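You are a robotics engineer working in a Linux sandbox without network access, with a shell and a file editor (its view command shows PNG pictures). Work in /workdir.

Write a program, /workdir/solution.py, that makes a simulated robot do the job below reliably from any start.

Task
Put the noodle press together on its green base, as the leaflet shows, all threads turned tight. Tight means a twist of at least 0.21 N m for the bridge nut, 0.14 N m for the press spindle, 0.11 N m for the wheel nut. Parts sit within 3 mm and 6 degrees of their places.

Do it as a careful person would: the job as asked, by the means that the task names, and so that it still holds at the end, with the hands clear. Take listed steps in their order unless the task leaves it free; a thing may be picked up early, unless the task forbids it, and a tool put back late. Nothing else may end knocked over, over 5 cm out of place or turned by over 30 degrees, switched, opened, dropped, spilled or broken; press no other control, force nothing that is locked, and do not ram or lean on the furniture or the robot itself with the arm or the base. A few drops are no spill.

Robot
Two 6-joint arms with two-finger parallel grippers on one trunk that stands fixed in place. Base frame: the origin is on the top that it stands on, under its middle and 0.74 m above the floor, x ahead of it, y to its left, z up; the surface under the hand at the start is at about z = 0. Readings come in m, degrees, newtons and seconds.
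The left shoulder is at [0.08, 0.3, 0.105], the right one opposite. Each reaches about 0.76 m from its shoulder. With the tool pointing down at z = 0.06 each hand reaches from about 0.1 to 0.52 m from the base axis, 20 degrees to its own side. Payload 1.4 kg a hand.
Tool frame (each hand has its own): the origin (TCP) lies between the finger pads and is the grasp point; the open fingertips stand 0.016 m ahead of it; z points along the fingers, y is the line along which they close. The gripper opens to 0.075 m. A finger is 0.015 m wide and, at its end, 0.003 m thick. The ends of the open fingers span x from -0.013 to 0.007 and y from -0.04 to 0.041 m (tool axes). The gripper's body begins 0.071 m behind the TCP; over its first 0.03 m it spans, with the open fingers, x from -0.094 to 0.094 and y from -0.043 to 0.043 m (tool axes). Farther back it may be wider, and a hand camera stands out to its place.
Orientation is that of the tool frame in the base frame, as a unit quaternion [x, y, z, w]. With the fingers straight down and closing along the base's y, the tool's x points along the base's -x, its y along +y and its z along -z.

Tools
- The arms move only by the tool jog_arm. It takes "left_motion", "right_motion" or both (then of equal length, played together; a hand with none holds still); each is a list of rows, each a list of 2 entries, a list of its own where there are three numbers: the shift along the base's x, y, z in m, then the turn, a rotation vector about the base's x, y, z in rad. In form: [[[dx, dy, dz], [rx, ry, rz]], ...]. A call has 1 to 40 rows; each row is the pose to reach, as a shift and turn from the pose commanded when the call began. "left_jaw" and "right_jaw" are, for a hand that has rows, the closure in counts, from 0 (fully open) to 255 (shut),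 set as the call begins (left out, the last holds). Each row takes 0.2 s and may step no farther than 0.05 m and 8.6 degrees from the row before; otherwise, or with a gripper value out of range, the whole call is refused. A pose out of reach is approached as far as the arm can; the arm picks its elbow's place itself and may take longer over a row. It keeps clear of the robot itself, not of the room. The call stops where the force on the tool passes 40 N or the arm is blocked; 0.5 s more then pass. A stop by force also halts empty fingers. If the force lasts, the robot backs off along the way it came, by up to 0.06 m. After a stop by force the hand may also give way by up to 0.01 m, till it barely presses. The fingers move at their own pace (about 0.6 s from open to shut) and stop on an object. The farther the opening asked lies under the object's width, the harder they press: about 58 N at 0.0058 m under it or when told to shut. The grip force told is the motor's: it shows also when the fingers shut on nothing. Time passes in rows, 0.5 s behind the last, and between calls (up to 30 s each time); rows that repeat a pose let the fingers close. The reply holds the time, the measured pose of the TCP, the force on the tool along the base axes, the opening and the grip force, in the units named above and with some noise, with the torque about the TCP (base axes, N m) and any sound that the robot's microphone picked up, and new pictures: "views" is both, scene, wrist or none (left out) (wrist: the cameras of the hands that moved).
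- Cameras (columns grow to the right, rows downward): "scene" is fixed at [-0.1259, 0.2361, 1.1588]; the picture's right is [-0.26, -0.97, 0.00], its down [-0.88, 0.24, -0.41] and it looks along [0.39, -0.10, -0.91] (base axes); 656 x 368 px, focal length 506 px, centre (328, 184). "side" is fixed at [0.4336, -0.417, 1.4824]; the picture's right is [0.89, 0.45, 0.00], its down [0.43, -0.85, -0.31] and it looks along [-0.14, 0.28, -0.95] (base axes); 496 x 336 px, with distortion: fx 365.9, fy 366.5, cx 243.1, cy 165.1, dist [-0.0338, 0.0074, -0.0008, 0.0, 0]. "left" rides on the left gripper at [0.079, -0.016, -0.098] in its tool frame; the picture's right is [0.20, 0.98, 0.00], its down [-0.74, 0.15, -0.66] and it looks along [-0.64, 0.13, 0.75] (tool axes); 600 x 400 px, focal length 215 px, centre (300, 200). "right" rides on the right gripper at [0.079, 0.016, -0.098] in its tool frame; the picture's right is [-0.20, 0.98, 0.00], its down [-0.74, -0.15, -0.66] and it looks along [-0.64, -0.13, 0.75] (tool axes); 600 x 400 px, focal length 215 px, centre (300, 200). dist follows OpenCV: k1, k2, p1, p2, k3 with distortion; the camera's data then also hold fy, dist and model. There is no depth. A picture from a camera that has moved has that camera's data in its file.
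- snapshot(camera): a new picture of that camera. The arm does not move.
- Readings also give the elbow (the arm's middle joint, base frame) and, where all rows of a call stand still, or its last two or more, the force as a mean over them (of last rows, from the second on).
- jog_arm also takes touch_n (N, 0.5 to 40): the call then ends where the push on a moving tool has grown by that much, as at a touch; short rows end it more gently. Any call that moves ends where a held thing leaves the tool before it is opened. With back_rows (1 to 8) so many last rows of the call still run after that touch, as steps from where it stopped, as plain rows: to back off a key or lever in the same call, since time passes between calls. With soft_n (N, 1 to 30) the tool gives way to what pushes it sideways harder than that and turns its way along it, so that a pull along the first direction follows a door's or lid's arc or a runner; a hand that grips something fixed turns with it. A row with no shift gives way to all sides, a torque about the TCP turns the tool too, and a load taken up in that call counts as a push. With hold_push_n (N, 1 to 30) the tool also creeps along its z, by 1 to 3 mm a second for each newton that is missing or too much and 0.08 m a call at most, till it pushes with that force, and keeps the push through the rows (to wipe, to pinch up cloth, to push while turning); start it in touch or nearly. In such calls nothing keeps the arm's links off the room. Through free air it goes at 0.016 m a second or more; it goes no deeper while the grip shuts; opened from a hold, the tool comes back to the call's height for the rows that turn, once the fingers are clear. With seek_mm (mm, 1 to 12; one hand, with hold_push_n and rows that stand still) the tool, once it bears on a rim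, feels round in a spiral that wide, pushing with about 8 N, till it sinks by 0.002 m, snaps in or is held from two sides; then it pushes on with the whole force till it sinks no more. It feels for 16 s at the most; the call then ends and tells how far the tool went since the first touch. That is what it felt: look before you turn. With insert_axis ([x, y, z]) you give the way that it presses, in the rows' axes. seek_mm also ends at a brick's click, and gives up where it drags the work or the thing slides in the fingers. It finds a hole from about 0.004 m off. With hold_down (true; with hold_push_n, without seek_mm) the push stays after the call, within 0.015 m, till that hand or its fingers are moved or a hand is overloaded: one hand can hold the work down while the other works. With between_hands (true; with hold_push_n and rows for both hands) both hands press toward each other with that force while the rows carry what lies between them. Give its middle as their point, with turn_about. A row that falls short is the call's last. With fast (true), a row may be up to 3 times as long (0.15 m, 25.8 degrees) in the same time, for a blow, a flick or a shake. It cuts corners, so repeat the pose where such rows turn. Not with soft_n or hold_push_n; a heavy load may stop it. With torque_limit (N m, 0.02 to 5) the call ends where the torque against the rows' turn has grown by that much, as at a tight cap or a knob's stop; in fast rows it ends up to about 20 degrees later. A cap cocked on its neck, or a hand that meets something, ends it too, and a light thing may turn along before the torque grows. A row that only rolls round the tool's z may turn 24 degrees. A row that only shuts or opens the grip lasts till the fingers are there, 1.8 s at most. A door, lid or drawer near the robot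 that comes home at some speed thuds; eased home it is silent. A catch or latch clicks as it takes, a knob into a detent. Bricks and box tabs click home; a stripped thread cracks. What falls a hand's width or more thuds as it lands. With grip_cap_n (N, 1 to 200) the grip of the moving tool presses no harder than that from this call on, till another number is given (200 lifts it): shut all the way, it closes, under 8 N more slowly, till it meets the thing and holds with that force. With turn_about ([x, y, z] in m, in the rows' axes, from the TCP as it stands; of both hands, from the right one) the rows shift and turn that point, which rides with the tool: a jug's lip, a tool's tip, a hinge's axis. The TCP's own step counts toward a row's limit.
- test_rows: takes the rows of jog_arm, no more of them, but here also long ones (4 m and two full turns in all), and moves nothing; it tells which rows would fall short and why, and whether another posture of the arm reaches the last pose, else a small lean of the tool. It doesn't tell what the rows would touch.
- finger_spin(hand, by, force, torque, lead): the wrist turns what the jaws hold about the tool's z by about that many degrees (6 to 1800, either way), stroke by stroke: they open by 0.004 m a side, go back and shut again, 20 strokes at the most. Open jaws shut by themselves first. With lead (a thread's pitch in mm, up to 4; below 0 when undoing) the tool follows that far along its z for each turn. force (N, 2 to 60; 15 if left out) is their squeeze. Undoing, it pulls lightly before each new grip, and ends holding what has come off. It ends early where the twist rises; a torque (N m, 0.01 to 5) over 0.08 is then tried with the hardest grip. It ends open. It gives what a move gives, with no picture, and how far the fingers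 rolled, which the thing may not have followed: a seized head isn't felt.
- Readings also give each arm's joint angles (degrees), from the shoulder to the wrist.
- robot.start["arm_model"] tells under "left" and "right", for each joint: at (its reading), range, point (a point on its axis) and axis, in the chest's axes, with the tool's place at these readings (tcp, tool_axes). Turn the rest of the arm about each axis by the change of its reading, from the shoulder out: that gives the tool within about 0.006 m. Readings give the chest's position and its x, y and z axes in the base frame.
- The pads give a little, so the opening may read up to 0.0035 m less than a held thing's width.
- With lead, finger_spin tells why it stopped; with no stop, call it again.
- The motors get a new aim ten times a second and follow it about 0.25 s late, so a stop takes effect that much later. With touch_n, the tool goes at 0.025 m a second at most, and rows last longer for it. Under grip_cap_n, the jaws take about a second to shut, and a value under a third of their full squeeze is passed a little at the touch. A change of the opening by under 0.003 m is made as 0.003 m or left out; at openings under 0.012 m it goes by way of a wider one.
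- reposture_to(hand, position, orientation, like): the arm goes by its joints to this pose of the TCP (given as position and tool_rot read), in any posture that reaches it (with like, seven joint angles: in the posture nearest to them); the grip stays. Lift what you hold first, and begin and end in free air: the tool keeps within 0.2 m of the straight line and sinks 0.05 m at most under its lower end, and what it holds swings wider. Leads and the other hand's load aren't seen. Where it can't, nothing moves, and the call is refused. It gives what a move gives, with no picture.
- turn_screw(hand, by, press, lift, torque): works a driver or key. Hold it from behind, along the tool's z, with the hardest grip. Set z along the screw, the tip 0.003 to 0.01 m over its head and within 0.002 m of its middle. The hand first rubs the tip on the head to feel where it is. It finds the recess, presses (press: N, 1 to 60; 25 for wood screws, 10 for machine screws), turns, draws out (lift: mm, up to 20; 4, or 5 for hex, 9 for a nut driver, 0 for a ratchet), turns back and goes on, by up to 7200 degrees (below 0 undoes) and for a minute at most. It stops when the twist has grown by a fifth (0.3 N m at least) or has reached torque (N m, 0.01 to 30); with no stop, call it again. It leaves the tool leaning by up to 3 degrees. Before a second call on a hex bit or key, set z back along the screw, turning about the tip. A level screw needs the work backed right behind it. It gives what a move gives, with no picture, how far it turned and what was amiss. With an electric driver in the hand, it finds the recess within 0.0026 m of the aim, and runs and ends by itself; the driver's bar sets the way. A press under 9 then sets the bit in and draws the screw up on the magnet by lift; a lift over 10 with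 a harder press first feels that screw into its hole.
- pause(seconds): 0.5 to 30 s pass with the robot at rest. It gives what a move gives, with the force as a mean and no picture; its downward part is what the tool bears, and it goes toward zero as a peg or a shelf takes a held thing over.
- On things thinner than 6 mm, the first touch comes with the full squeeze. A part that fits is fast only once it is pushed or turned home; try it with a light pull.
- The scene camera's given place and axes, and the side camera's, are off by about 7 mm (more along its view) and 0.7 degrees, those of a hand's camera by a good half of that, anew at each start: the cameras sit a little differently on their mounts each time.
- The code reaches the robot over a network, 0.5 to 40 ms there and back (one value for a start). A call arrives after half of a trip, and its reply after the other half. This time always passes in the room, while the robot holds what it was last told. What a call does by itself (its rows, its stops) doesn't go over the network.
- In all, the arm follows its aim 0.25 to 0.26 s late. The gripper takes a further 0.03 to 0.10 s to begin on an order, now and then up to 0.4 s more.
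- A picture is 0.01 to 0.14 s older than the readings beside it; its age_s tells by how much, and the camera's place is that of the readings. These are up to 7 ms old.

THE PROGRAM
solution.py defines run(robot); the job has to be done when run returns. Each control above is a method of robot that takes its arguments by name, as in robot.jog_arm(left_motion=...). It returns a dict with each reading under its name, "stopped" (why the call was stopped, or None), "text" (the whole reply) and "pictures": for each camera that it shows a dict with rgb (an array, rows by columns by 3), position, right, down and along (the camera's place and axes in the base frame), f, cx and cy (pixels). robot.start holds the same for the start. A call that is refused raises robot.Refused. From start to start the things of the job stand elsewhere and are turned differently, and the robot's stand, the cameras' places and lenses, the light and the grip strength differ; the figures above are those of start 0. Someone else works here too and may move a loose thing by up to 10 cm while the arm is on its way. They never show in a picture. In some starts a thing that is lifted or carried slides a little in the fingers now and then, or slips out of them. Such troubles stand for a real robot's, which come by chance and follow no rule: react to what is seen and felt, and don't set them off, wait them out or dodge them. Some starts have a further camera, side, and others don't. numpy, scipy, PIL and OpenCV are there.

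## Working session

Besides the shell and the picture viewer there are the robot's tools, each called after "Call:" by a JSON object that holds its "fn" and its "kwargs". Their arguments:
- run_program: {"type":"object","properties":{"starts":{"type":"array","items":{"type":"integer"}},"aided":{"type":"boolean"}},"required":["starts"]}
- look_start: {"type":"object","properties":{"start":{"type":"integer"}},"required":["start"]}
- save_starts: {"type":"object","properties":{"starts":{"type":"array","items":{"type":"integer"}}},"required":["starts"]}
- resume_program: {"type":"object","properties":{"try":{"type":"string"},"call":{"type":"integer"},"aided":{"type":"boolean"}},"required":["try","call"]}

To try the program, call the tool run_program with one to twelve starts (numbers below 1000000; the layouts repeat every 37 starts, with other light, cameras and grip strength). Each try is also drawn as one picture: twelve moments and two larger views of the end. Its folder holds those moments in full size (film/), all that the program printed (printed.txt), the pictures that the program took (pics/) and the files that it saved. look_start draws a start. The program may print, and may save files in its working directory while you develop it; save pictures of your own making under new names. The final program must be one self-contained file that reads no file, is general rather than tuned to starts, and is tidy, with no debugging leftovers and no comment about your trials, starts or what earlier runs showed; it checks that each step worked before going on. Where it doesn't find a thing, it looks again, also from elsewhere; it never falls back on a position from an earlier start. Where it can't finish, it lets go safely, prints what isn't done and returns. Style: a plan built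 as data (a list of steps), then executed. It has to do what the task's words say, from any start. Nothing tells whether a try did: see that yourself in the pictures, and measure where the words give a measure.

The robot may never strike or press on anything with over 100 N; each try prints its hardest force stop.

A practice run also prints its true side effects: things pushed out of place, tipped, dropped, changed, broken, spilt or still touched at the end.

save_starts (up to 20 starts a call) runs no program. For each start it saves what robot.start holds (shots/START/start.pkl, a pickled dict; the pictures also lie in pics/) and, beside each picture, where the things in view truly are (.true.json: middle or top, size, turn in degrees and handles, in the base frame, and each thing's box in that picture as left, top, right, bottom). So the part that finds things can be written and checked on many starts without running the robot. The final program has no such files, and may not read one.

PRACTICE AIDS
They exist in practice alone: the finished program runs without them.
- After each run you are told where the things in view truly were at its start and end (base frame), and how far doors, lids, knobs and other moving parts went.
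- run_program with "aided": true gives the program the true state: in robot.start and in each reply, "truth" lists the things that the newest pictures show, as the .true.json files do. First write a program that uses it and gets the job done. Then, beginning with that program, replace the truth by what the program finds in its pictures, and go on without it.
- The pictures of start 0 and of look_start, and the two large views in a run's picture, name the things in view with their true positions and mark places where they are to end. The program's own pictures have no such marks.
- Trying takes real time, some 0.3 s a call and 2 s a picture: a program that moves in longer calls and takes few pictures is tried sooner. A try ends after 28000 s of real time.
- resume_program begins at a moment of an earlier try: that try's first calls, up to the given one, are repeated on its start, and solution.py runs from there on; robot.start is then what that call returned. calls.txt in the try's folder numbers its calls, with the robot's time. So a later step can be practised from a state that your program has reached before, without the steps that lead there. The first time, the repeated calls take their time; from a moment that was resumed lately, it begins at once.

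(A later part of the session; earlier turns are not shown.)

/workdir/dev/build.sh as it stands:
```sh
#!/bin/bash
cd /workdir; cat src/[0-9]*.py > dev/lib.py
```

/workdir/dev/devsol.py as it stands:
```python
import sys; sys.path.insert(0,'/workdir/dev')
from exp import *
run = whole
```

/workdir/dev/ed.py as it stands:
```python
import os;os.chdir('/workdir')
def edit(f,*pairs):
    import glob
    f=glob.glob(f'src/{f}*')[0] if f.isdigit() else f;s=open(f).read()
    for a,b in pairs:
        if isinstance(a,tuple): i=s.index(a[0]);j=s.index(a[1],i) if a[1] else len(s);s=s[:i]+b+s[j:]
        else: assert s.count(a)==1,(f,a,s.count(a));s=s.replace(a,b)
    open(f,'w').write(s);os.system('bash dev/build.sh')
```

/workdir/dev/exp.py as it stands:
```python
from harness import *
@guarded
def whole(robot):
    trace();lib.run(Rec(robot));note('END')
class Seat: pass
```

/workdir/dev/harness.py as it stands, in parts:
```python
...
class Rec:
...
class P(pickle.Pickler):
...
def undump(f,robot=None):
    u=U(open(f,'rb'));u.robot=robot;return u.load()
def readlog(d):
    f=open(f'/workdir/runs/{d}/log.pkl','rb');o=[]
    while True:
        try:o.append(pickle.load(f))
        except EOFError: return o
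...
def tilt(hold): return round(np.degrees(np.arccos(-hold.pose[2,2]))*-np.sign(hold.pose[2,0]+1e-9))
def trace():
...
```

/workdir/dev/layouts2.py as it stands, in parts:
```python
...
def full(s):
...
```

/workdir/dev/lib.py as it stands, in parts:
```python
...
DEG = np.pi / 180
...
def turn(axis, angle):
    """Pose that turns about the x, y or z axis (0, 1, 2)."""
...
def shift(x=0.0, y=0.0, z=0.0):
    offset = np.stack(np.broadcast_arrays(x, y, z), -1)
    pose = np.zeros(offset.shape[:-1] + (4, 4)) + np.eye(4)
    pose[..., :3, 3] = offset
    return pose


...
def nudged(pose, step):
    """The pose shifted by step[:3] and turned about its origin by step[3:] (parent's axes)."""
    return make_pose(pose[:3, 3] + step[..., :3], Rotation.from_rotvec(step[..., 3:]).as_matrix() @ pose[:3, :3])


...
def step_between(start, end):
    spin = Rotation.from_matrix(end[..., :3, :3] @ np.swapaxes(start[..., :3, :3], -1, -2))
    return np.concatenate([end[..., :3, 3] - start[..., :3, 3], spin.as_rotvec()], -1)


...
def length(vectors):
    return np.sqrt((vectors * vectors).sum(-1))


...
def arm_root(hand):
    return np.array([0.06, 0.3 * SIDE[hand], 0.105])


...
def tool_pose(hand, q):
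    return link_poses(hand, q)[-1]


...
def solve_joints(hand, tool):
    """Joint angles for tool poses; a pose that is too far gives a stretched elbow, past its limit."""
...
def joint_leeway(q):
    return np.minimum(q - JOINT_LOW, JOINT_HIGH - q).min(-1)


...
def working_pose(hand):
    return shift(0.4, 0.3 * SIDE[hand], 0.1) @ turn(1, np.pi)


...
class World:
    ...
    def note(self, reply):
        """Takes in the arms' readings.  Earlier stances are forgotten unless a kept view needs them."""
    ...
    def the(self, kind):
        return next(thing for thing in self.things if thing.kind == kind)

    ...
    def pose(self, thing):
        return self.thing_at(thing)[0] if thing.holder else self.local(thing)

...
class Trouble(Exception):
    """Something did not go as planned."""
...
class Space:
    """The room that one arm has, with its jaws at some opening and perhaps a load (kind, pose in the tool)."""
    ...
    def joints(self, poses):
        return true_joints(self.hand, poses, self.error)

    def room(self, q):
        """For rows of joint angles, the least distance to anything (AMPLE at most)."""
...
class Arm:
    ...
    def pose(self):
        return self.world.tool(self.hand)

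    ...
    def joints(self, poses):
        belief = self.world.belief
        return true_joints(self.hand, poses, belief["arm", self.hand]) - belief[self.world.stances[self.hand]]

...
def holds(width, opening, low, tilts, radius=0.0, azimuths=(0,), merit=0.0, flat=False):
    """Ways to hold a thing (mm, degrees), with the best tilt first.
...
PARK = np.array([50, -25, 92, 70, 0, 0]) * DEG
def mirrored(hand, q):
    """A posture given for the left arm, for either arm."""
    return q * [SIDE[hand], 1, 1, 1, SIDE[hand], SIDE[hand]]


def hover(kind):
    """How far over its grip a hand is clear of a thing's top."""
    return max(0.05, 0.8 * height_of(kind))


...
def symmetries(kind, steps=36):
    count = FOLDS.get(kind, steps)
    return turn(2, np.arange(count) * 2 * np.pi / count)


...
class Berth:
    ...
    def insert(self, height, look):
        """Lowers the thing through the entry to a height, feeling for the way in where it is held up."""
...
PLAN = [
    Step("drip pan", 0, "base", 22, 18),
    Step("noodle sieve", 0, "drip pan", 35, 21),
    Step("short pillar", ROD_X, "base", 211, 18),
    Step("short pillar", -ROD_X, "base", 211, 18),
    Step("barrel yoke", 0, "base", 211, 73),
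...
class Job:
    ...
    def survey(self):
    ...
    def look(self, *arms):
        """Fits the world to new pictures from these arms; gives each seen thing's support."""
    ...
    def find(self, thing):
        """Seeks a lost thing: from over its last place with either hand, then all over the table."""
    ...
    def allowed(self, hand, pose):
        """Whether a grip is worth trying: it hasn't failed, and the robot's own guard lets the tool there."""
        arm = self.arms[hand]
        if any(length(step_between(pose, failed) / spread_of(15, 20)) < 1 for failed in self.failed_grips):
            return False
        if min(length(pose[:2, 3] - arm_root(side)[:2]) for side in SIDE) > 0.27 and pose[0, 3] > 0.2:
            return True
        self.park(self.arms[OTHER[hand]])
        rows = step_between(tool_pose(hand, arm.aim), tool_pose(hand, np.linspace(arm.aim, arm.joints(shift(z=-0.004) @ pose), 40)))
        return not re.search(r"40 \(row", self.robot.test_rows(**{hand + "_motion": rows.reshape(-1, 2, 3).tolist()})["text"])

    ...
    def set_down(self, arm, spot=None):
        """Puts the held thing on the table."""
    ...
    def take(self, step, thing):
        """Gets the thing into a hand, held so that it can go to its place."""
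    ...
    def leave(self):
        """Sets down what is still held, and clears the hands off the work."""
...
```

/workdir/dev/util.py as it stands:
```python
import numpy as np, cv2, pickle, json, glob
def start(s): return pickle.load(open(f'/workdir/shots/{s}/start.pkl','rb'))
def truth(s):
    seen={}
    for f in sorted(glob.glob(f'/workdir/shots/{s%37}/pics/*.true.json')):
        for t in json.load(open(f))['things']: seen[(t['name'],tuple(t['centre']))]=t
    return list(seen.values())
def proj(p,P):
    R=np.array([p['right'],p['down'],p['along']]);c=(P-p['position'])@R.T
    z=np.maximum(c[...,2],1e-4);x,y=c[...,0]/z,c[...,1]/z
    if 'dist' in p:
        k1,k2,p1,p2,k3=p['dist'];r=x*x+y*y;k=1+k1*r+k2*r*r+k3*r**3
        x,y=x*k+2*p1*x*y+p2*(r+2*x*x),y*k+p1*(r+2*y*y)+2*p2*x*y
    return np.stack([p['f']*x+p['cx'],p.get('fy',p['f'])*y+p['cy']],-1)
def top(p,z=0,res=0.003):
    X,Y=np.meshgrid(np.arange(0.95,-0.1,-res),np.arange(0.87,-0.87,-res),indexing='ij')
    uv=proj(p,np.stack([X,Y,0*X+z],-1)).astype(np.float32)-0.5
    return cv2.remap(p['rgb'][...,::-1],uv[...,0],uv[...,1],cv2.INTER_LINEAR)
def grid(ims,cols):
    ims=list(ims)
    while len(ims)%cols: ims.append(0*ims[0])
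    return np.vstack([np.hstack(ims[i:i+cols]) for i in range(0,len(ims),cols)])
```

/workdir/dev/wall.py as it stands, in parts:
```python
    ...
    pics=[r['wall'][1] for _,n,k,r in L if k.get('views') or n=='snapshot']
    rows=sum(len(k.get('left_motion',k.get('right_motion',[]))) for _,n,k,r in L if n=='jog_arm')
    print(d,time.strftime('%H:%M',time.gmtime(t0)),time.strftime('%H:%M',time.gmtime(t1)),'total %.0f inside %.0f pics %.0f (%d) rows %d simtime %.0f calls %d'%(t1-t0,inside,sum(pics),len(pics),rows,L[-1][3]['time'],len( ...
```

```bash
cd /workdir/dev; export OMP_NUM_THREADS=1; python - <<'E'
from harness import *
L=readlog('020_start34');j=undump('/workdir/runs/020_start34/state0037.pkl');arm=j.arms['right']
for n,name,k,r in L[37:46]:
    if name=='test_rows':
        row=np.ravel(k['right_motion'][-1]);P=nudged(tool_pose('right',arm.aim),row);q=solve_joints('right',P)
        print(n,P[:3,3].round(3),'x',P[:3,0].round(2),'z',P[:3,2].round(2),(q/DEG).round(),r['text'][-330:].replace('\n',' '))
print((j.world.belief['arm','right'][:6]/DEG).round(1))
E
cat ../src/20_shapes.py | sed -n 1,224p | grep -n -A12 "foot plate\|def foot_balls\|HAND_HULL\|def arm_root" | head -90
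```

```text
38 [ 0.127 -0.377  0.015] x [ 0.2   0.98 -0.03] z [-0.   -0.03 -1.  ] [-63. -30. 152.  57.  -1.  39.] right hand would fall short: row 36, 37, 38, 39, 40 (row 36: the arm would meet the robot's body; short by 0.007 m and 1.0 degrees; no clear posture reaches the last pose from here)
39 [ 0.126 -0.378  0.011] x [-0.13  0.94  0.32] z [-0.07  0.31 -0.95] [-64.  -3. 141.  60.   4.  17.] right hand would fall short: row 38, 39, 40 (row 38: the arm would meet the robot's body; short by 0.003 m and 1.0 degrees; no clear posture reaches the last pose from here)
40 [ 0.126 -0.378  0.011] x [0.03 0.95 0.32] z [-0.01  0.32 -0.95] [-69.  -5. 143.  59.   6.  22.] right hand would fall short: row 37, 38, 39, 40 (row 37: the arm would meet the robot's body; short by 0.004 m and 1.0 degrees; no clear posture reaches the last pose from here)
41 [ 0.125 -0.379  0.011] x [0.2  0.93 0.31] z [ 0.05  0.31 -0.95] [-74.  -6. 144.  59.   8.  26.] right hand would fall short: row 36, 37, 38, 39, 40 (row 36: the arm would meet the robot's body; short by 0.005 m and 1.0 degrees; no clear posture reaches the last pose from here)
42 [ 0.126 -0.377  0.015] x [ 0.37  0.93 -0.03] z [-0.01 -0.03 -1.  ] [-66. -32. 152.  58.  -1.  46.] right hand would fall short: row 36, 37, 38, 39, 40 (row 36: the arm would meet the robot's body; short by 0.011 m and 3.0 degrees; no clear posture reaches the last pose from here)
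43 [ 0.127 -0.377  0.015] x [ 0.03  1.   -0.03] z [-0.   -0.03 -1.  ] [-60. -29. 151.  56.  -1.  31.] right hand would fall short: row 37, 38, 39, 40 (row 37: the arm would meet the robot's body; short by 0.011 m and 2.0 degrees; no clear posture reaches the last pose from here)
44 [ 0.127 -0.374  0.015] x [-0.99 -0.14 -0.  ] z [ 0.   -0.02 -1.  ] [-30. -30. 152.  58.  -1. -39.] right hand would fall short: row 38, 39, 40 (row 38: the arm would meet the robot's body; short by 0.003 m and 1.0 degrees; no clear posture reaches the last pose from here; it does with the tool turned by [9.0, 12.0, 0.0] degrees about the base axes)
45 [ 0.124 -0.379  0.011] x [0.35 0.88 0.31] z [ 0.1   0.29 -0.95] [-79.  -9. 146.  59.   9.  31.] right hand would fall short: row 35, 36, 37, 38, 39, 40 (row 35: the arm would meet the robot's body; short by 0.005 m and 1.0 degrees; no clear posture reaches the last pose from here)
46 [ 0.127 -0.377  0.015] x [ 0.2   0.98 -0.03] z [-0.   -0.03 -1.  ] [-63. -30. 152.  57.  -1.  39.] right hand would fall short: row 36, 37, 38, 39, 40 (row 36: the arm would meet the robot's body; short by 0.007 m and 1.0 degrees; no clear posture reaches the last pose from here)
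[-0.   0.4  0.1  1.1  0.2 -1.7]
43:    "foot plate": [slab("", 37, 101, 0, 18)],
44-    "mast foot": [tube("", 57, 0, 90)],
45-}
46-
47-
48-def colour_of(kind):
49-    """The main colour of a kind; things without one are only obstacles."""
50-    return SHAPES[kind][0].colour
51-
52-
53-# Outline of the left gripper as its camera sees it (tool frame, mm; the right one is its mirror
54-# image).  The key tells which way a line slides as the jaws open.
55-GRIPPER_OUTLINE = {
--
201:HAND_HULL = np.array([(-40, 0, -100, 75), (-15, 0, -35, 65), (70, 0, -105, 45)]) * MM
202-MAST_BALLS = np.vstack([ball_row((0, 0, 15), (0, 0, 70), (55, 45), 2), ball_row((0, 0, 120), (-40, 0, 600), (45, 110), 7)])
203-
204-
205-def hand_balls(hand, opening):
206-    """The gripper and its camera as balls in the tool's frame; the fingers come last."""
207-    finger = FINGER_BALLS + [0, opening / 2, 0, 0]
208-    return np.vstack([PALM_BALLS, CAMERA_BALLS * [1, SIDE[hand], 1, 1], finger, finger * [1, -1, 1, 1]])
209-
210-
211-def place_balls(pose, balls):
212-    centres = carry(pose, balls[:, :3])
213-    return np.concatenate([centres, np.broadcast_to(balls[:, 3:], centres.shape[:-1] + (1,))], -1)
--
220:def foot_balls(hand):
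221-    x, y, _ = arm_root(hand) / MM
222-    return ball_row((x, y, 20), (x + 15, y, 105), 52, 3)
223-
224-
```

```bash
cd /workdir; sed -n 175,224p src/20_shapes.py; cat > solution.py <<'E'
import sys; sys.path.insert(0,'/workdir/dev')
from exp import *
@guarded
def run(robot):
    trace();job=Job(Rec(robot));job.survey();w=job.world;t=w.the('wheel nut');arm=job.arms['right'];now=w.pose(t);note(now[:3,3])
    sp=Space(w,'right',0.04,None,[t],mirrored('left',PARK))
    for hold in holds(24,40,3,(-30,-20,-10,0,10,20,30,42)):
        o=[]
        for k,s in enumerate(symmetries(None,24)):
            P=shift(*now[:3,3])@s@hold.pose;q=arm.joints(P)
            if joint_leeway(q)<2*DEG or sp.room(q[None])[0]<-0.012: continue
            rows=step_between(tool_pose('right',arm.aim),tool_pose('right',np.linspace(arm.aim,q,40)))
            x=robot.test_rows(right_motion=rows.reshape(-1,2,3).tolist())['text']
            m=re.search(r'row ([\d, ]*40) \(row',x)
            o.append('%d:%s/%.0f'%(k*15,len(m[1].split(',')) if m else 'OK',sp.room(q[None])[0]*1000))
        note(tilt(hold),*o)
E
```

```text
    top = height_of(kind)
    wide = max(abs(piece.x) + (np.hypot(*piece.half) if piece.half else piece.radius) for piece in SHAPES[kind])
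    return UP * top / 2, np.hypot(wide, top / 2)


def middle_of(kind, pose):
    return carry(pose, bounding_ball(kind)[0][None])[..., 0, :]


def ball_row(start, end, radius, count):
    return np.c_[np.linspace(start, end, count), np.linspace(*np.broadcast_to(radius, 2), count)] * MM


# The robot as balls (x, y, z, radius), by link.
LINK_BALLS = {
    1: ball_row((0, 0, 40), (0, 0, 264), (42, 52), 6),
    2: np.vstack([ball_row((20, 0, 50), (245, 0, 60), (42, 40), 7)]),
    3: np.vstack([ball_row((35, 0, 35), (74, 0, 70), 38, 3), ball_row((74, 0, 35), (74, 0, 0), 36, 2)]),
}
PALM_BALLS = np.vstack([ball_row((-44, 0, -135), (-44, 0, -108), 36, 2)]
                       + [ball_row((x, -30, -84), (x, 30, -84), 15, 4) for x in (-80, -57, -33, -10)])
CAMERA_BALLS = np.vstack([ball_row((-10, -6, -125), (70, -16, -108), 8, 8), [[0.084, -0.017, -0.104, 0.017]]])
FINGER_BALLS = np.vstack([ball_row((4, 2, 11), (4, 3, -16), (4, 4.5), 5), ball_row((-5, 2, 9), (-21, 3, -14), (4, 5), 5),
                          ball_row((1, 6, -27), (-3, 11, -60), (7, 13), 4),
                          ball_row((-28, 6, -26), (-56, 11, -62), (7, 12), 4),
                          ball_row((-9, 3, -13), (-28, 11, -60), (5, 13), 4)])
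HAND_HULL = np.array([(-40, 0, -100, 75), (-15, 0, -35, 65), (70, 0, -105, 45)]) * MM
MAST_BALLS = np.vstack([ball_row((0, 0, 15), (0, 0, 70), (55, 45), 2), ball_row((0, 0, 120), (-40, 0, 600), (45, 110), 7)])


def hand_balls(hand, opening):
    """The gripper and its camera as balls in the tool's frame; the fingers come last."""
    finger = FINGER_BALLS + [0, opening / 2, 0, 0]
    return np.vstack([PALM_BALLS, CAMERA_BALLS * [1, SIDE[hand], 1, 1], finger, finger * [1, -1, 1, 1]])


def place_balls(pose, balls):
    centres = carry(pose, balls[:, :3])
    return np.concatenate([centres, np.broadcast_to(balls[:, 3:], centres.shape[:-1] + (1,))], -1)


def arm_balls(links):
    return np.concatenate([place_balls(links[i], balls) for i, balls in LINK_BALLS.items()], -2)


def foot_balls(hand):
    x, y, _ = arm_root(hand) / MM
    return ball_row((x, y, 20), (x + 15, y, 105), 52, 3)
```

Call:
{"fn": "run_program", "kwargs": {"starts": [34,33], "aided": true}}

```text
start 34: the program ran to its end; ended at 102 s after 89 calls; force stops 0; side effects: none; picture: runs/021_start34/film.png
truly, at the start (base frame, m): drip pan middle [0.197, 0.046, 0.009], turned -97.0 degrees; noodle sieve middle [0.267, 0.283, 0.013], turned 85.0 degrees; barrel yoke middle [0.399, 0.211, 0.008], turned 89.0 degrees; noodle die middle [0.291, -0.227, 0.007], turned -154.0 degrees; dough barrel middle [0.534, -0.519, 0.03], turned 56.0 degrees; wooden plunger middle [0.179, -0.295, 0.04], turned 178.0 degrees; thrust pad middle [0.387, -0.565, 0.009], turned -101.0 degrees; press bridge middle [0.557, 0.299, 0.012], turned 168.0 degrees; short pillar middle [0.226, -0.509, 0.028], turned 148.0 degrees; tall pillar middle [0.514, -0.2, 0.05], turned -107.0 degrees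; short pillar middle [0.443, -0.237, 0.028], turned 7.0 degrees; tall pillar middle [0.329, -0.354, 0.05], turned -124.0 degrees; hand wheel middle [0.542, 0.463, 0.006], turned 31.0 degrees; bridge nut middle [0.394, -0.387, 0.01], turned 23.0 degrees; bridge nut middle [0.238, -0.1, 0.01], turned -78.0 degrees; press spindle middle [0.498, -0.32, 0.013], turned 166.0 degrees
truly, at the end (base frame, m): drip pan middle [0.197, 0.046, 0.009], turned -97.0 degrees; noodle sieve middle [0.267, 0.283, 0.013], turned 85.0 degrees; barrel yoke middle [0.399, 0.211, 0.008], turned 89.0 degrees; noodle die middle [0.291, -0.227, 0.007], turned -154.0 degrees; dough barrel middle [0.534, -0.519, 0.03], turned 56.0 degrees; wooden plunger middle [0.179, -0.295, 0.04], turned 178.0 degrees; thrust pad middle [0.387, -0.565, 0.009], turned -101.0 degrees; press bridge middle [0.557, 0.299, 0.012], turned 168.0 degrees; short pillar middle [0.226, -0.509, 0.028], turned 148.0 degrees; tall pillar middle [0.514, -0.2, 0.05], turned -107.0 degrees; short pillar middle [0.443, -0.237, 0.028], turned 7.0 degrees; tall pillar middle [0.329, -0.354, 0.05], turned -124.0 degrees; hand wheel middle [0.542, 0.463, 0.006], turned 31.0 degrees; bridge nut middle [0.394, -0.387, 0.01], turned 23.0 degrees; bridge nut middle [0.238, -0.1, 0.01], turned -78.0 degrees; press spindle middle [0.498, -0.32, 0.013], turned 166.0 degrees

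start 33: the program ran to its end; ended at 100 s after 136 calls; force stops 0; side effects: none; picture: runs/021_start33/film.png
truly, at the start (base frame, m): drip pan middle [0.15, -0.184, 0.009], turned 95.0 degrees; noodle sieve middle [0.126, 0.0, 0.013], turned -25.0 degrees; barrel yoke middle [0.344, 0.013, 0.008], turned -101.0 degrees; noodle die middle [0.302, -0.444, 0.007], turned -38.0 degrees; dough barrel middle [0.411, -0.71, 0.03], turned 51.0 degrees; wooden plunger middle [0.173, -0.566, 0.04], turned 5.0 degrees; thrust pad middle [0.187, -0.73, 0.009], turned 26.0 degrees; press bridge middle [0.474, -0.034, 0.012], turned -91.0 degrees; short pillar middle [0.389, -0.421, 0.028], turned -56.0 degrees; tall pillar middle [0.481, -0.438, 0.05], turned -112.0 degrees; short pillar middle [0.516, -0.652, 0.028], turned 124.0 degrees; tall pillar middle [0.511, -0.498, 0.05], turned -109.0 degrees; hand wheel middle [0.46, 0.206, 0.006], turned 113.0 degrees; bridge nut middle [0.36, -0.631, 0.01], turned -73.0 degrees; bridge nut middle [0.108, -0.501, 0.01], turned -114.0 degrees; press spindle middle [0.581, -0.496, 0.013], turned 16.0 degrees
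truly, at the end (base frame, m): drip pan middle [0.15, -0.184, 0.009], turned 95.0 degrees; noodle sieve middle [0.126, 0.0, 0.013], turned -25.0 degrees; barrel yoke middle [0.344, 0.013, 0.008], turned -101.0 degrees; noodle die middle [0.302, -0.444, 0.007], turned -38.0 degrees; dough barrel middle [0.411, -0.71, 0.03], turned 51.0 degrees; wooden plunger middle [0.173, -0.566, 0.04], turned 5.0 degrees; thrust pad middle [0.187, -0.73, 0.009], turned 26.0 degrees; press bridge middle [0.474, -0.034, 0.012], turned -91.0 degrees; short pillar middle [0.389, -0.421, 0.028], turned -56.0 degrees; tall pillar middle [0.481, -0.438, 0.05], turned -112.0 degrees; short pillar middle [0.516, -0.652, 0.028], turned 124.0 degrees; tall pillar middle [0.511, -0.498, 0.05], turned -109.0 degrees; hand wheel middle [0.46, 0.206, 0.006], turned 113.0 degrees; bridge nut middle [0.36, -0.631, 0.01], turned -73.0 degrees; bridge nut middle [0.108, -0.501, 0.01], turned -114.0 degrees; press spindle middle [0.581, -0.496, 0.013], turned 16.0 degrees
```

```bash
cd /workdir; cat runs/021_*/notes.txt
```

```text
lost []
37 STATE survey t=73
[ 0.13577953 -0.39800737 -0.00000908]
-30 0:OK/4 15:OK/4 30:OK/4 45:OK/4 60:1/4 75:3/-8 180:8/-1 195:7/2 210:4/2 225:3/2 240:1/4 255:OK/3 300:OK/4 315:OK/4 330:OK/4 345:OK/4
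-20 0:OK/4 15:OK/4 30:OK/4 45:OK/4 60:2/4 75:5/-9 180:7/1 195:6/4 210:4/4 225:3/3 240:1/4 255:1/4 270:OK/4 285:OK/4 300:OK/4 315:OK/4 330:OK/4 345:OK/4
-10 0:OK/5 15:OK/5 30:OK/5 45:OK/5 60:2/3 180:5/0 195:5/5 210:4/5 225:3/5 240:1/5 255:1/5 270:OK/5 285:OK/2 300:OK/-10 345:3/-1
0 0:OK/5 15:OK/5 30:1/5 45:1/5 60:2/2 180:5/-2 195:3/5 210:3/5 225:2/5 240:1/5 255:1/5 270:1/5 345:6/-8
10 0:OK/6 15:1/6 30:1/6 45:2/6 60:3/3 195:3/6 210:2/6 225:2/6 240:1/6 255:2/6 270:2/6 345:8/-8
20 0:OK/7 15:2/7 30:2/7 45:2/7 60:2/5 210:1/7 225:2/7 240:2/7 255:2/7 270:2/7 345:10/-2
30 0:1/3 15:3/7 30:2/7 45:3/7 225:1/7 240:3/4 255:4/-1 270:3/-1 345:11/-2
42 0:4/1 15:3/8 240:2/4 255:5/-7 345:11/-9
lost []
37 STATE survey t=73
[ 0.13029602 -0.37102363 -0.00001627]
-30 0:3/-10 195:12/-11 210:10/-3 225:8/-3 240:7/-2 255:5/3 270:3/4 285:2/4 300:OK/3 315:OK/-5 330:2/-10 345:2/-11
-20 0:6/-10 15:5/-7 210:9/-3 225:8/1 240:7/1 255:5/4 270:4/4 285:2/4 300:1/-9
-10 0:8/-11 15:1/-4 210:8/-9 225:7/0 240:6/4 255:5/5 270:4/5 285:3/-10
0 0:9/-9 15:3/-0 30:5/-7 45:7/-10 210:8/-11 225:7/-7 240:5/-1 255:5/5 270:4/3
10 0:8/-6 15:5/-9 30:7/-10 45:8/-10 210:7/-11 225:8/-10 240:6/-10 255:5/-6 270:4/0
20 30:8/-10 45:7/-10 210:6/-10 225:7/-10
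30 30:8/-11
42
```

```bash
cd /workdir/dev; python - <<'E'
from ed import edit
edit('60',('''    "wheel nut": holds(24, 40, 3, (42, 35, 46, 25, 0, -20)),''','''    "wheel nut": holds(24, 40, 3, (42, 35, 46, 25, 0, -20)) + holds(24, 34, 7, (-20, -32, -44), merit=-0.5),'''),
 ('''    "bridge nut": holds(28, 44, 4, (42, 35, 46, 25, 0, -20)),''','''    "bridge nut": holds(28, 44, 4, (42, 35, 46, 25, 0, -20)) + holds(28, 38, 9, (-20, -32, -44), merit=-0.5),'''))
edit('70',("if self.look(arm).get(thing, 0) < 0.3:","if self.look(arm).get(thing, 1) < 0.3:"))
edit('30',('"points pixels normals colours pieces facing"','"points pixels normals colours"'),
 ('"view thing points normals targets weights detail"','"view thing points normals targets weights"'),
 ('''            which = np.repeat(np.arange(len(pieces)), [len(contour[0]) for contour in contours])
            colours = np.array([piece.colour for piece in pieces])[which]
''','''            colours = np.repeat([piece.colour for piece in pieces], [len(contour[0]) for contour in contours])
'''),
 ('(points, pixels, normals, colours, which, facing)','(points, pixels, normals, colours)'),
 ('points, pixels, normals, colours, pieces, detail = outline','points, pixels, normals, colours = outline'),
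 (''' / slack, weights,
                     (pieces, detail))''',''' / slack, weights)'''),
 (''' + found, weights, None)],
                        reach / 3)''',''' + found, weights)], reach / 3)'''))
edit('40',('''np.full(2, 0.04), None)
                        for s in group]''','''np.full(2, 0.04)) for s in group]'''))
E
cd /workdir; grep -n "detail" dev/tv.py dev/*.py | head; grep -n '"wheel nut"\|"bridge nut"' src/20_shapes.py
cat > solution.py <<'E'
import sys; sys.path.insert(0,'/workdir/dev')
from exp import *
@guarded
def run(robot):
    trace();job=Job(Rec(robot));job.survey();s=int(os.getcwd().split('start')[-1])%37;w=job.world
    for i in {34:[16],33:[16]}[s]:
        step=PLAN[i]._replace(on='base');note('STEP',i,step.kind)
        thing=min([t for t in w.things if t.kind==step.kind],key=lambda t:length(w.pose(t)[:3,3]-arm_root('right')));job.wanted=thing
        for k in range(3):
            try:
                if not thing.holder: job.take(step,thing)
                note('TAKEN');job.set_down(job.arms[thing.holder]);break
            except Trouble as t: note('TROUBLE',t)
    job.leave();note('END')
E
```

```text
dev/dims2.py:7:            miss,pull,_=w.misfit(m);P=w.thing_at(m.thing,m.view.stances)[0];ids,N=m.detail
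dev/dims3.py:16:        miss,pull,slope=w.misfit(m);ids,N=m.detail;J=np.zeros((len(miss),len(H)));J[:,:n]=pull@slope;PL=pull[:,:3]@P[:3,:3]*MM
dev/dims4.py:16:        miss,pull,slope=w.misfit(m);ids,N=m.detail;J=np.zeros((len(miss),len(H)));J[:,:n]=pull@slope;PL=pull[:,:3]@P[:3,:3]*MM
35:    "bridge nut": [tube("brass", 14, 0, 19.9, 1.9)],
39:    "wheel nut": [tube("dark", 11.8, 0, 15.8, 2.3)],
```

Call:
{"fn": "run_program", "kwargs": {"starts": [34,71], "aided": true}}

```text
start 34: the program ran to its end; ended at 104 s after 103 calls; force stops 0; side effects: none; picture: runs/022_start34/film.png
truly, at the start (base frame, m): drip pan middle [0.197, 0.046, 0.009], turned -97.0 degrees; noodle sieve middle [0.267, 0.283, 0.013], turned 85.0 degrees; barrel yoke middle [0.399, 0.211, 0.008], turned 89.0 degrees; noodle die middle [0.291, -0.227, 0.007], turned -154.0 degrees; dough barrel middle [0.534, -0.519, 0.03], turned 56.0 degrees; wooden plunger middle [0.179, -0.295, 0.04], turned 178.0 degrees; thrust pad middle [0.387, -0.565, 0.009], turned -101.0 degrees; press bridge middle [0.557, 0.299, 0.012], turned 168.0 degrees; short pillar middle [0.226, -0.509, 0.028], turned 148.0 degrees; tall pillar middle [0.514, -0.2, 0.05], turned -107.0 degrees; short pillar middle [0.443, -0.237, 0.028], turned 7.0 degrees; tall pillar middle [0.329, -0.354, 0.05], turned -124.0 degrees; hand wheel middle [0.542, 0.463, 0.006], turned 31.0 degrees; bridge nut middle [0.394, -0.387, 0.01], turned 23.0 degrees; bridge nut middle [0.238, -0.1, 0.01], turned -78.0 degrees; press spindle middle [0.498, -0.32, 0.013], turned 166.0 degrees
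truly, at the end (base frame, m): drip pan middle [0.197, 0.046, 0.009], turned -97.0 degrees; noodle sieve middle [0.267, 0.283, 0.013], turned 85.0 degrees; barrel yoke middle [0.399, 0.211, 0.008], turned 89.0 degrees; noodle die middle [0.291, -0.227, 0.007], turned -154.0 degrees; dough barrel middle [0.534, -0.519, 0.03], turned 56.0 degrees; wooden plunger middle [0.179, -0.295, 0.04], turned 178.0 degrees; thrust pad middle [0.387, -0.565, 0.009], turned -101.0 degrees; press bridge middle [0.557, 0.299, 0.012], turned 168.0 degrees; short pillar middle [0.226, -0.509, 0.028], turned 148.0 degrees; tall pillar middle [0.514, -0.2, 0.05], turned -107.0 degrees; short pillar middle [0.443, -0.237, 0.028], turned 7.0 degrees; tall pillar middle [0.329, -0.354, 0.05], turned -124.0 degrees; hand wheel middle [0.542, 0.463, 0.006], turned 31.0 degrees; bridge nut middle [0.394, -0.387, 0.01], turned 23.0 degrees; bridge nut middle [0.238, -0.1, 0.01], turned -78.0 degrees; press spindle middle [0.498, -0.32, 0.013], turned 166.0 degrees

start 71: the program ran to its end; ended at 203 s after 114 calls; force stops 0; side effects: none; picture: runs/022_start71/film.png
truly, at the start (base frame, m): drip pan middle [0.197, 0.046, 0.009], turned -97.0 degrees; noodle sieve middle [0.267, 0.283, 0.013], turned 85.0 degrees; barrel yoke middle [0.399, 0.211, 0.008], turned 89.0 degrees; noodle die middle [0.291, -0.227, 0.007], turned -154.0 degrees; dough barrel middle [0.534, -0.519, 0.03], turned 56.0 degrees; wooden plunger middle [0.179, -0.295, 0.04], turned 178.0 degrees; thrust pad middle [0.387, -0.565, 0.009], turned -101.0 degrees; press bridge middle [0.557, 0.299, 0.012], turned 168.0 degrees; short pillar middle [0.226, -0.509, 0.028], turned 148.0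 degrees; tall pillar middle [0.514, -0.2, 0.05], turned -107.0 degrees; short pillar middle [0.443, -0.237, 0.028], turned 7.0 degrees; tall pillar middle [0.329, -0.354, 0.05], turned -124.0 degrees; hand wheel middle [0.542, 0.463, 0.006], turned 31.0 degrees; bridge nut middle [0.394, -0.387, 0.01], turned 23.0 degrees; bridge nut middle [0.238, -0.1, 0.01], turned -78.0 degrees; press spindle middle [0.498, -0.32, 0.013], turned 166.0 degrees
truly, at the end (base frame, m): drip pan middle [0.197, 0.046, 0.009], turned -97.0 degrees; noodle sieve middle [0.267, 0.283, 0.013], turned 85.0 degrees; barrel yoke middle [0.399, 0.211, 0.008], turned 89.0 degrees; noodle die middle [0.291, -0.227, 0.007], turned -154.0 degrees; dough barrel middle [0.534, -0.519, 0.03], turned 56.0 degrees; wooden plunger middle [0.179, -0.295, 0.04], turned 178.0 degrees; thrust pad middle [0.387, -0.565, 0.009], turned -101.0 degrees; press bridge middle [0.557, 0.299, 0.012], turned 168.0 degrees; short pillar middle [0.226, -0.509, 0.028], turned 148.0 degrees; tall pillar middle [0.514, -0.2, 0.05], turned -107.0 degrees; short pillar middle [0.443, -0.237, 0.028], turned 7.0 degrees; tall pillar middle [0.329, -0.354, 0.05], turned -124.0 degrees; hand wheel middle [0.542, 0.463, 0.006], turned 31.0 degrees; bridge nut middle [0.394, -0.387, 0.01], turned 23.0 degrees; bridge nut middle [0.238, -0.1, 0.01], turned -78.0 degrees; press spindle middle [0.498, -0.32, 0.013], turned 166.0 degrees
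```

```bash
cd /workdir; cat runs/022_*/notes.txt | cut -c1-200
```

```text
lost []
37 STATE survey t=73
STEP 16 wheel nut
TROUBLE neither hand can take it
TROUBLE neither hand can take it
TROUBLE neither hand can take it
END
lost []
37 STATE survey t=73
STEP 16 wheel nut
61 choose right -32 [ 0.38 -0.48]
64 look r sup 1.00 base -1.00 [ 0.1 -0.2  0.  -0.   0.   0. ] 
66 look r sup 0.83 base -1.00 [ 0.  0.  0. -0.  0. -0.] 
72 look r sup 1.00 base -1.00 [-0.2 -0.4 -0.6  0.8 -0.1  0.4] 
72 STATE picked 23.0 t=117
75 look lr sup 0.88 base -1.00 [-0.1 -0.1  0.1  0.3 -0.   0.1] 
77 look lr sup 0.50 base -1.00 [ 0.3 -0.1 -0.2  0.4  0.1  0.3] 
83 look lr sup 0.55 base -1.00 [-0.2 -0.7 -0.   0.  -0.  -0. ] 
84 choose right 42 
88 look r sup 1.00 base -1.00 [-0.2  0.2  0.  -0.  -0.  -0. ] 
90 look r sup 0.99 base -1.00 [-0.2  0.1  0.  -0.  -0.  -0. ] 
94 look r sup 1.00 base -1.00 [ 0.2  0.  -0.4 -0.1 -1.   0.1] 
94 STATE picked 22.8 t=161
TAKEN
98 look lr sup 0.61 base 0.73 [-0.8 -0.1  1.4  0.2 -0.6 -0.1] 
100 look lr sup 0.62 base 0.72 [-0.4 -0.1  0.6  0.2 -0.7 -0.2] 
111 look lr sup 0.79 base 0.71 [ 0.3 -0.1 -0.   0.  -0.   0. ] 
END
```

```bash
cd /workdir/dev; export OMP_NUM_THREADS=1; python - <<'E'
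from harness import *
L=readlog('022_start34');j=undump('/workdir/runs/022_start34/state0037.pkl');arm=j.arms['right']
for n,name,k,r in L[37:59]:
    if name=='test_rows':
        row=np.ravel(k['right_motion'][-1]);P=nudged(tool_pose('right',arm.aim),row);q=solve_joints('right',P)
        print(n,P[:3,3].round(3),'z',P[:3,2].round(2),(q/DEG).round(),re.search(r'row ([\d, ]*40) \(row',r['text'])[1].count(',')+1,r['text'][r['text'].find('turned by'):][:35] if 'turned by' in r['text'] else '')
w=j.world;t=w.the('wheel nut');now=w.pose(t)
for tl in (-20,-32,-44):
  hold=holds(24,34,7,(tl,))[0];sp=Space(w,'right',0.034,None,[t],mirrored('left',PARK));o=[]
  for k,s in enumerate(symmetries(None,36)):
    P=shift(z=np.array([0,.025,.05]))@shift(*now[:3,3])@s@hold.pose;q=sp.joints(P)
    if k>24 or k<3: o.append('%d:%s%s'%(k*10,np.int32(sp.room(q)*1000),int(joint_leeway(q).min()/DEG)))
  print(tl,*o)
E
```

```text
38 [ 0.126 -0.377  0.015] z [-0.07  0.31 -0.95] [-64.  -4. 141.  61.   4.  17.] 3 
39 [ 0.125 -0.378  0.015] z [-0.01  0.32 -0.95] [-69.  -5. 142.  61.   6.  22.] 4 
40 [ 0.126 -0.378  0.015] z [-0.1   0.5  -0.86] [-66.  10. 135.  65.   6.  14.] 2 
41 [ 0.125 -0.378  0.015] z [ 0.05  0.31 -0.95] [-74.  -7. 144.  60.   8.  26.] 5 
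42 [ 0.127 -0.378  0.015] z [-0.19  0.48 -0.86] [-61.  11. 134.  66.   4.  10.] 1 turned by [28.0, 9.0, -1.0] degrees
43 [ 0.125 -0.378  0.015] z [-0.01  0.51 -0.86] [-72.   8. 137.  64.   9.  18.] 3 
44 [ 0.124 -0.378  0.015] z [ 0.11  0.3  -0.95] [-79. -10. 146.  60.   9.  31.] 6 
45 [ 0.126 -0.376  0.015] z [-0.01 -0.03 -1.  ] [-63. -30. 152.  57.  -1.  39.] 5 
46 [ 0.124 -0.379  0.015] z [ 0.08  0.5  -0.86] [-78.   6. 139.  64.  11.  21.] 4 
47 [ 0.123 -0.378  0.015] z [ 0.16  0.27 -0.95] [-85. -12. 148.  60.  10.  36.] 7 
48 [ 0.126 -0.378  0.011] z [-0.07  0.31 -0.95] [-64.  -3. 142.  60.   4.  17.] 3 
49 [ 0.125 -0.378  0.011] z [-0.01  0.32 -0.95] [-69.  -5. 143.  59.   6.  22.] 4 
50 [ 0.126 -0.377  0.015] z [-0.01 -0.03 -1.  ] [-66. -32. 152.  58.  -1.  46.] 5 
51 [ 0.125 -0.378  0.011] z [ 0.05  0.31 -0.95] [-74.  -7. 144.  59.   8.  26.] 5 
52 [ 0.124 -0.379  0.014] z [ 0.11  0.67 -0.74] [-80.  19. 133.  68.  13.  17.] 4 
53 [ 0.122 -0.378  0.015] z [ 0.2   0.24 -0.95] [-90. -16. 150.  60.  12.  40.] 8 
54 [ 0.125 -0.379  0.014] z [-0.01  0.68 -0.74] [-74.  21. 131.  69.  10.  14.] 3 
55 [ 0.126 -0.379  0.014] z [-0.13  0.67 -0.73] [-68.  22. 129.  70.   8.  11.] 2 turned by [30.0, 4.0, -1.0] degrees
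56 [ 0.126 -0.376  0.015] z [-0.   -0.03 -1.  ] [-60. -29. 151.  57.  -1.  31.] 4 
57 [ 0.122 -0.378  0.015] z [ 0.24  0.19 -0.95] [-95. -20. 152.  60.  13.  45.] 8 
58 [ 0.123 -0.379  0.015] z [ 0.17  0.48 -0.86] [-84.   4. 141.  63.  13.  25.] 5 
59 [ 0.124 -0.378  0.011] z [ 0.11  0.3  -0.95] [-79.  -9. 146.  59.   9.  31.] 6 
-20 0:[-10  -4  -3]12 10:[-1  3  4]12 20:[-11   0  13]12 250:[ 7 20 23]13 260:[ 8 20 24]12 270:[ 8 20 25]12 280:[ 8 14 15]12 290:[0 5 6]12 300:[-8 -2 -1]12 310:[-16 -10  -9]12 320:[-22 -15 -14]12 330:[-25 -17 -16]12 340:[-23 -15 -14]12 350:[-18 -10 -10]12
-32 0:[-12  -6  -2]9 10:[-35 -13   1]10 20:[-26  -9   4]10 250:[ 3 21 23]10 260:[ 7 20 24]9 270:[ 8 20 25]9 280:[ 8 14 18]8 290:[ 8  8 12]8 300:[5 1 6]8 310:[ 0 -3  1]8 320:[-3 -7 -2]8 330:[ -5 -10  -5]8 340:[ -7 -11  -5]8 350:[-6 -9 -4]9
-44 0:[-19 -19 -17]6 10:[-51 -51 -29]7 20:[-22 -22 -18]8 250:[ 0 19 23]7 260:[ 5 20 24]6 270:[ 5 20 22]5 280:[ 5 18 17]5 290:[ 0  9 11]4 300:[-16  -3   6]3 310:[-14  -1   2]3 320:[3 2 0]3 330:[ 1  0 -3]4 340:[ 0 -2 -4]4 350:[-1 -3 -4]5
```

```bash
cd /workdir/dev; python - <<'E'
from ed import edit
edit('60',(''' + holds(24, 34, 7, (-20, -32, -44), merit=-0.5)''',''),(''' + holds(28, 38, 9, (-20, -32, -44), merit=-0.5)''',''),
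('''HOLDS = {
''','''def slanted(straight, height, slants):
    """Holds that lean toward one finger's side, about a point of the thing's axis (mm, degrees)."""
    return [hold._replace(pose=shift(z=height * MM) @ turn(0, slant * DEG) @ shift(z=-height * MM) @ hold.pose)
            for hold, slant in product(straight, slants)]


HOLDS = {
'''),
('# Ways to drag a thing nearer that is out of reach','# Ways to drag a thing that is out of reach'),
(('''    "press spindle": [hold._replace''','}\nFOLDS'),'''    "press spindle": slanted(holds(26, 60, 31, (125, -55, 132, -48)), 39, (25, -25, 42, -42)),
    "bridge nut": slanted(holds(28, 42, 9, (-20, 0, -32)), 12, (16, -16)),
    "wheel nut": slanted(holds(24, 38, 8, (-20, 0, -32)), 10, (16, -16)),
'''),
('return self.tow(now, spins)','return self.tow(now, spins, allowed)'),
(('    def tow(self','        heading, way ='),'''    def tow(self, now, spins, allowed):
        """A transfer that drags the thing toward where an arm works best, as far as the way is clear."""
        backed = shift(z=np.array([[0], [-hover(self.thing.kind)]]))
        eases = [self.spaces[hand, hold.opening].ease(now @ spins @ hold.pose @ backed).min(0) for hand, hold in self.tows]
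        for ease, ((hand, hold), spin) in sorted(zip(np.ravel(eases), product(self.tows, spins)), key=lambda pair: -pair[0]):
            if ease > 0 and allowed(hand, now @ spin @ hold.pose):
                break
        else:
            raise Trouble("neither hand can take it")
        inward, aside = (working_pose(hand) - now)[:3, 3], np.arange(-60, 61, 15)[:, None] * DEG
'''),
('poses @ spins[spin] @ hold.pose) > 0))','poses @ spin @ hold.pose) > 0))'),
('return Transfer(hand, hold, spins[spin], poses.reshape','return Transfer(hand, hold, spin, poses.reshape'))
E
export OMP_NUM_THREADS=1; cd /workdir/dev; time python plans.py 27 31 14 34
```

```text
31 | press bridge:l44(e0.4)(tow 119)l40 | bridge nut:r-20(r0.09)l42
27 | press bridge:l50(e0.1) | press spindle:r121(e0.4)(tow 120)r105l65 | hand wheel:l-58(e0.0)(tow 119)l-46(e0.0)(tow 120)l42
14 | press spindle:r121(tow 120)r105r75
34 | wheel nut:r0(r0.10)r42
real	0m17.858s
user	0m30.287s
sys	0m1.972s
```

Call:
{"fn": "run_program", "kwargs": {"starts": [34], "aided": true}}

```text
start 34: the program ran to its end; ended at 194 s after 117 calls; force stops 0; side effects: none; picture: runs/023_start34/film.png
truly, at the start (base frame, m): drip pan middle [0.197, 0.046, 0.009], turned -97.0 degrees; noodle sieve middle [0.267, 0.283, 0.013], turned 85.0 degrees; barrel yoke middle [0.399, 0.211, 0.008], turned 89.0 degrees; noodle die middle [0.291, -0.227, 0.007], turned -154.0 degrees; dough barrel middle [0.534, -0.519, 0.03], turned 56.0 degrees; wooden plunger middle [0.179, -0.295, 0.04], turned 178.0 degrees; thrust pad middle [0.387, -0.565, 0.009], turned -101.0 degrees; press bridge middle [0.557, 0.299, 0.012], turned 168.0 degrees; short pillar middle [0.226, -0.509, 0.028], turned 148.0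 degrees; tall pillar middle [0.514, -0.2, 0.05], turned -107.0 degrees; short pillar middle [0.443, -0.237, 0.028], turned 7.0 degrees; tall pillar middle [0.329, -0.354, 0.05], turned -124.0 degrees; hand wheel middle [0.542, 0.463, 0.006], turned 31.0 degrees; bridge nut middle [0.394, -0.387, 0.01], turned 23.0 degrees; bridge nut middle [0.238, -0.1, 0.01], turned -78.0 degrees; press spindle middle [0.498, -0.32, 0.013], turned 166.0 degrees
truly, at the end (base frame, m): drip pan middle [0.197, 0.046, 0.009], turned -96.0 degrees; noodle sieve middle [0.267, 0.283, 0.013], turned 85.0 degrees; barrel yoke middle [0.399, 0.211, 0.008], turned 89.0 degrees; noodle die middle [0.291, -0.227, 0.007], turned -154.0 degrees; dough barrel middle [0.534, -0.519, 0.03], turned 56.0 degrees; wooden plunger middle [0.179, -0.295, 0.04], turned 178.0 degrees; thrust pad middle [0.387, -0.565, 0.009], turned -101.0 degrees; press bridge middle [0.557, 0.299, 0.012], turned 168.0 degrees; short pillar middle [0.226, -0.509, 0.028], turned 148.0 degrees; tall pillar middle [0.514, -0.2, 0.05], turned -107.0 degrees; short pillar middle [0.443, -0.237, 0.028], turned 7.0 degrees; tall pillar middle [0.329, -0.354, 0.05], turned -124.0 degrees; hand wheel middle [0.542, 0.463, 0.006], turned 31.0 degrees; bridge nut middle [0.394, -0.387, 0.01], turned 23.0 degrees; bridge nut middle [0.238, -0.1, 0.01], turned -78.0 degrees; press spindle middle [0.498, -0.32, 0.013], turned 166.0 degrees
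```

```bash
cd /workdir; cat runs/023_*/notes.txt | cut -c1-200
```

```text
lost []
37 STATE survey t=73
STEP 16 wheel nut
63 TOW right [ 0.13  -0.371] [ 0.246 -0.403]
66 look r sup 0.95 base 0.74 [-0.1  0.1  0.  -0.   0.   0. ] 
68 look r sup 0.90 base 0.62 [-0.1 -0.   0.  -0.  -0.  -0. ] 
74 FIND
74 STATE find t=118
76 look r sup -1.00 base -1.00 [0. 0. 0. 0. 0. 0.] 
76 FOUND [ 0.234 -0.391  0.   ] 1.0 []
77 choose right 42 
80 look r sup 1.00 base 0.71 [-0.7 -0.9 -0.   0.  -0.   2.6] 
82 look r sup 0.00 base 0.60 [-0.   0.1  0.  -0.  -0.  -0.4] 
TROUBLE it isn't where it was
83 FIND
83 STATE find t=133
85 look r sup -1.00 base -1.00 [ 0.  0.  0. -0. -0. -0.] 
85 FOUND [ 0.295 -0.352  0.   ] 1.0 []
86 choose right 42 
89 look r sup 0.99 base 0.67 [-0.6 -0.1 -0.   0.  -0.  -0.2] 
91 look r sup 0.93 base 0.68 [-0.3 -0.2 -0.   0.  -0.  -0.1] 
97 look r sup -1.00 base 0.69 [-0.  0.  0. -0.  0. -0.] 
97 STATE picked 22.7 t=153
TAKEN
100 look lr sup 0.62 base 0.63 [-0.3 -0.3  0.1  0.6 -0.8  0.1] 
102 look lr sup 0.76 base 0.67 [ 2.   0.2  0.5 -1.5 11.2  1.5] ALT
114 look lr sup 0.76 base 0.73 [-0.1  0.6 -0.   0.  -0.  -0. ] 
END
```

```bash
cd /workdir; bash dev/build.sh; cp dev/devsol.py solution.py; rm -rf src_024; cp -r src src_024; df -h /workdir | tail -1; du -sh runs
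```

```text
/dev/vda        252G  5.2G   76G   7% /
3.3G	runs
```

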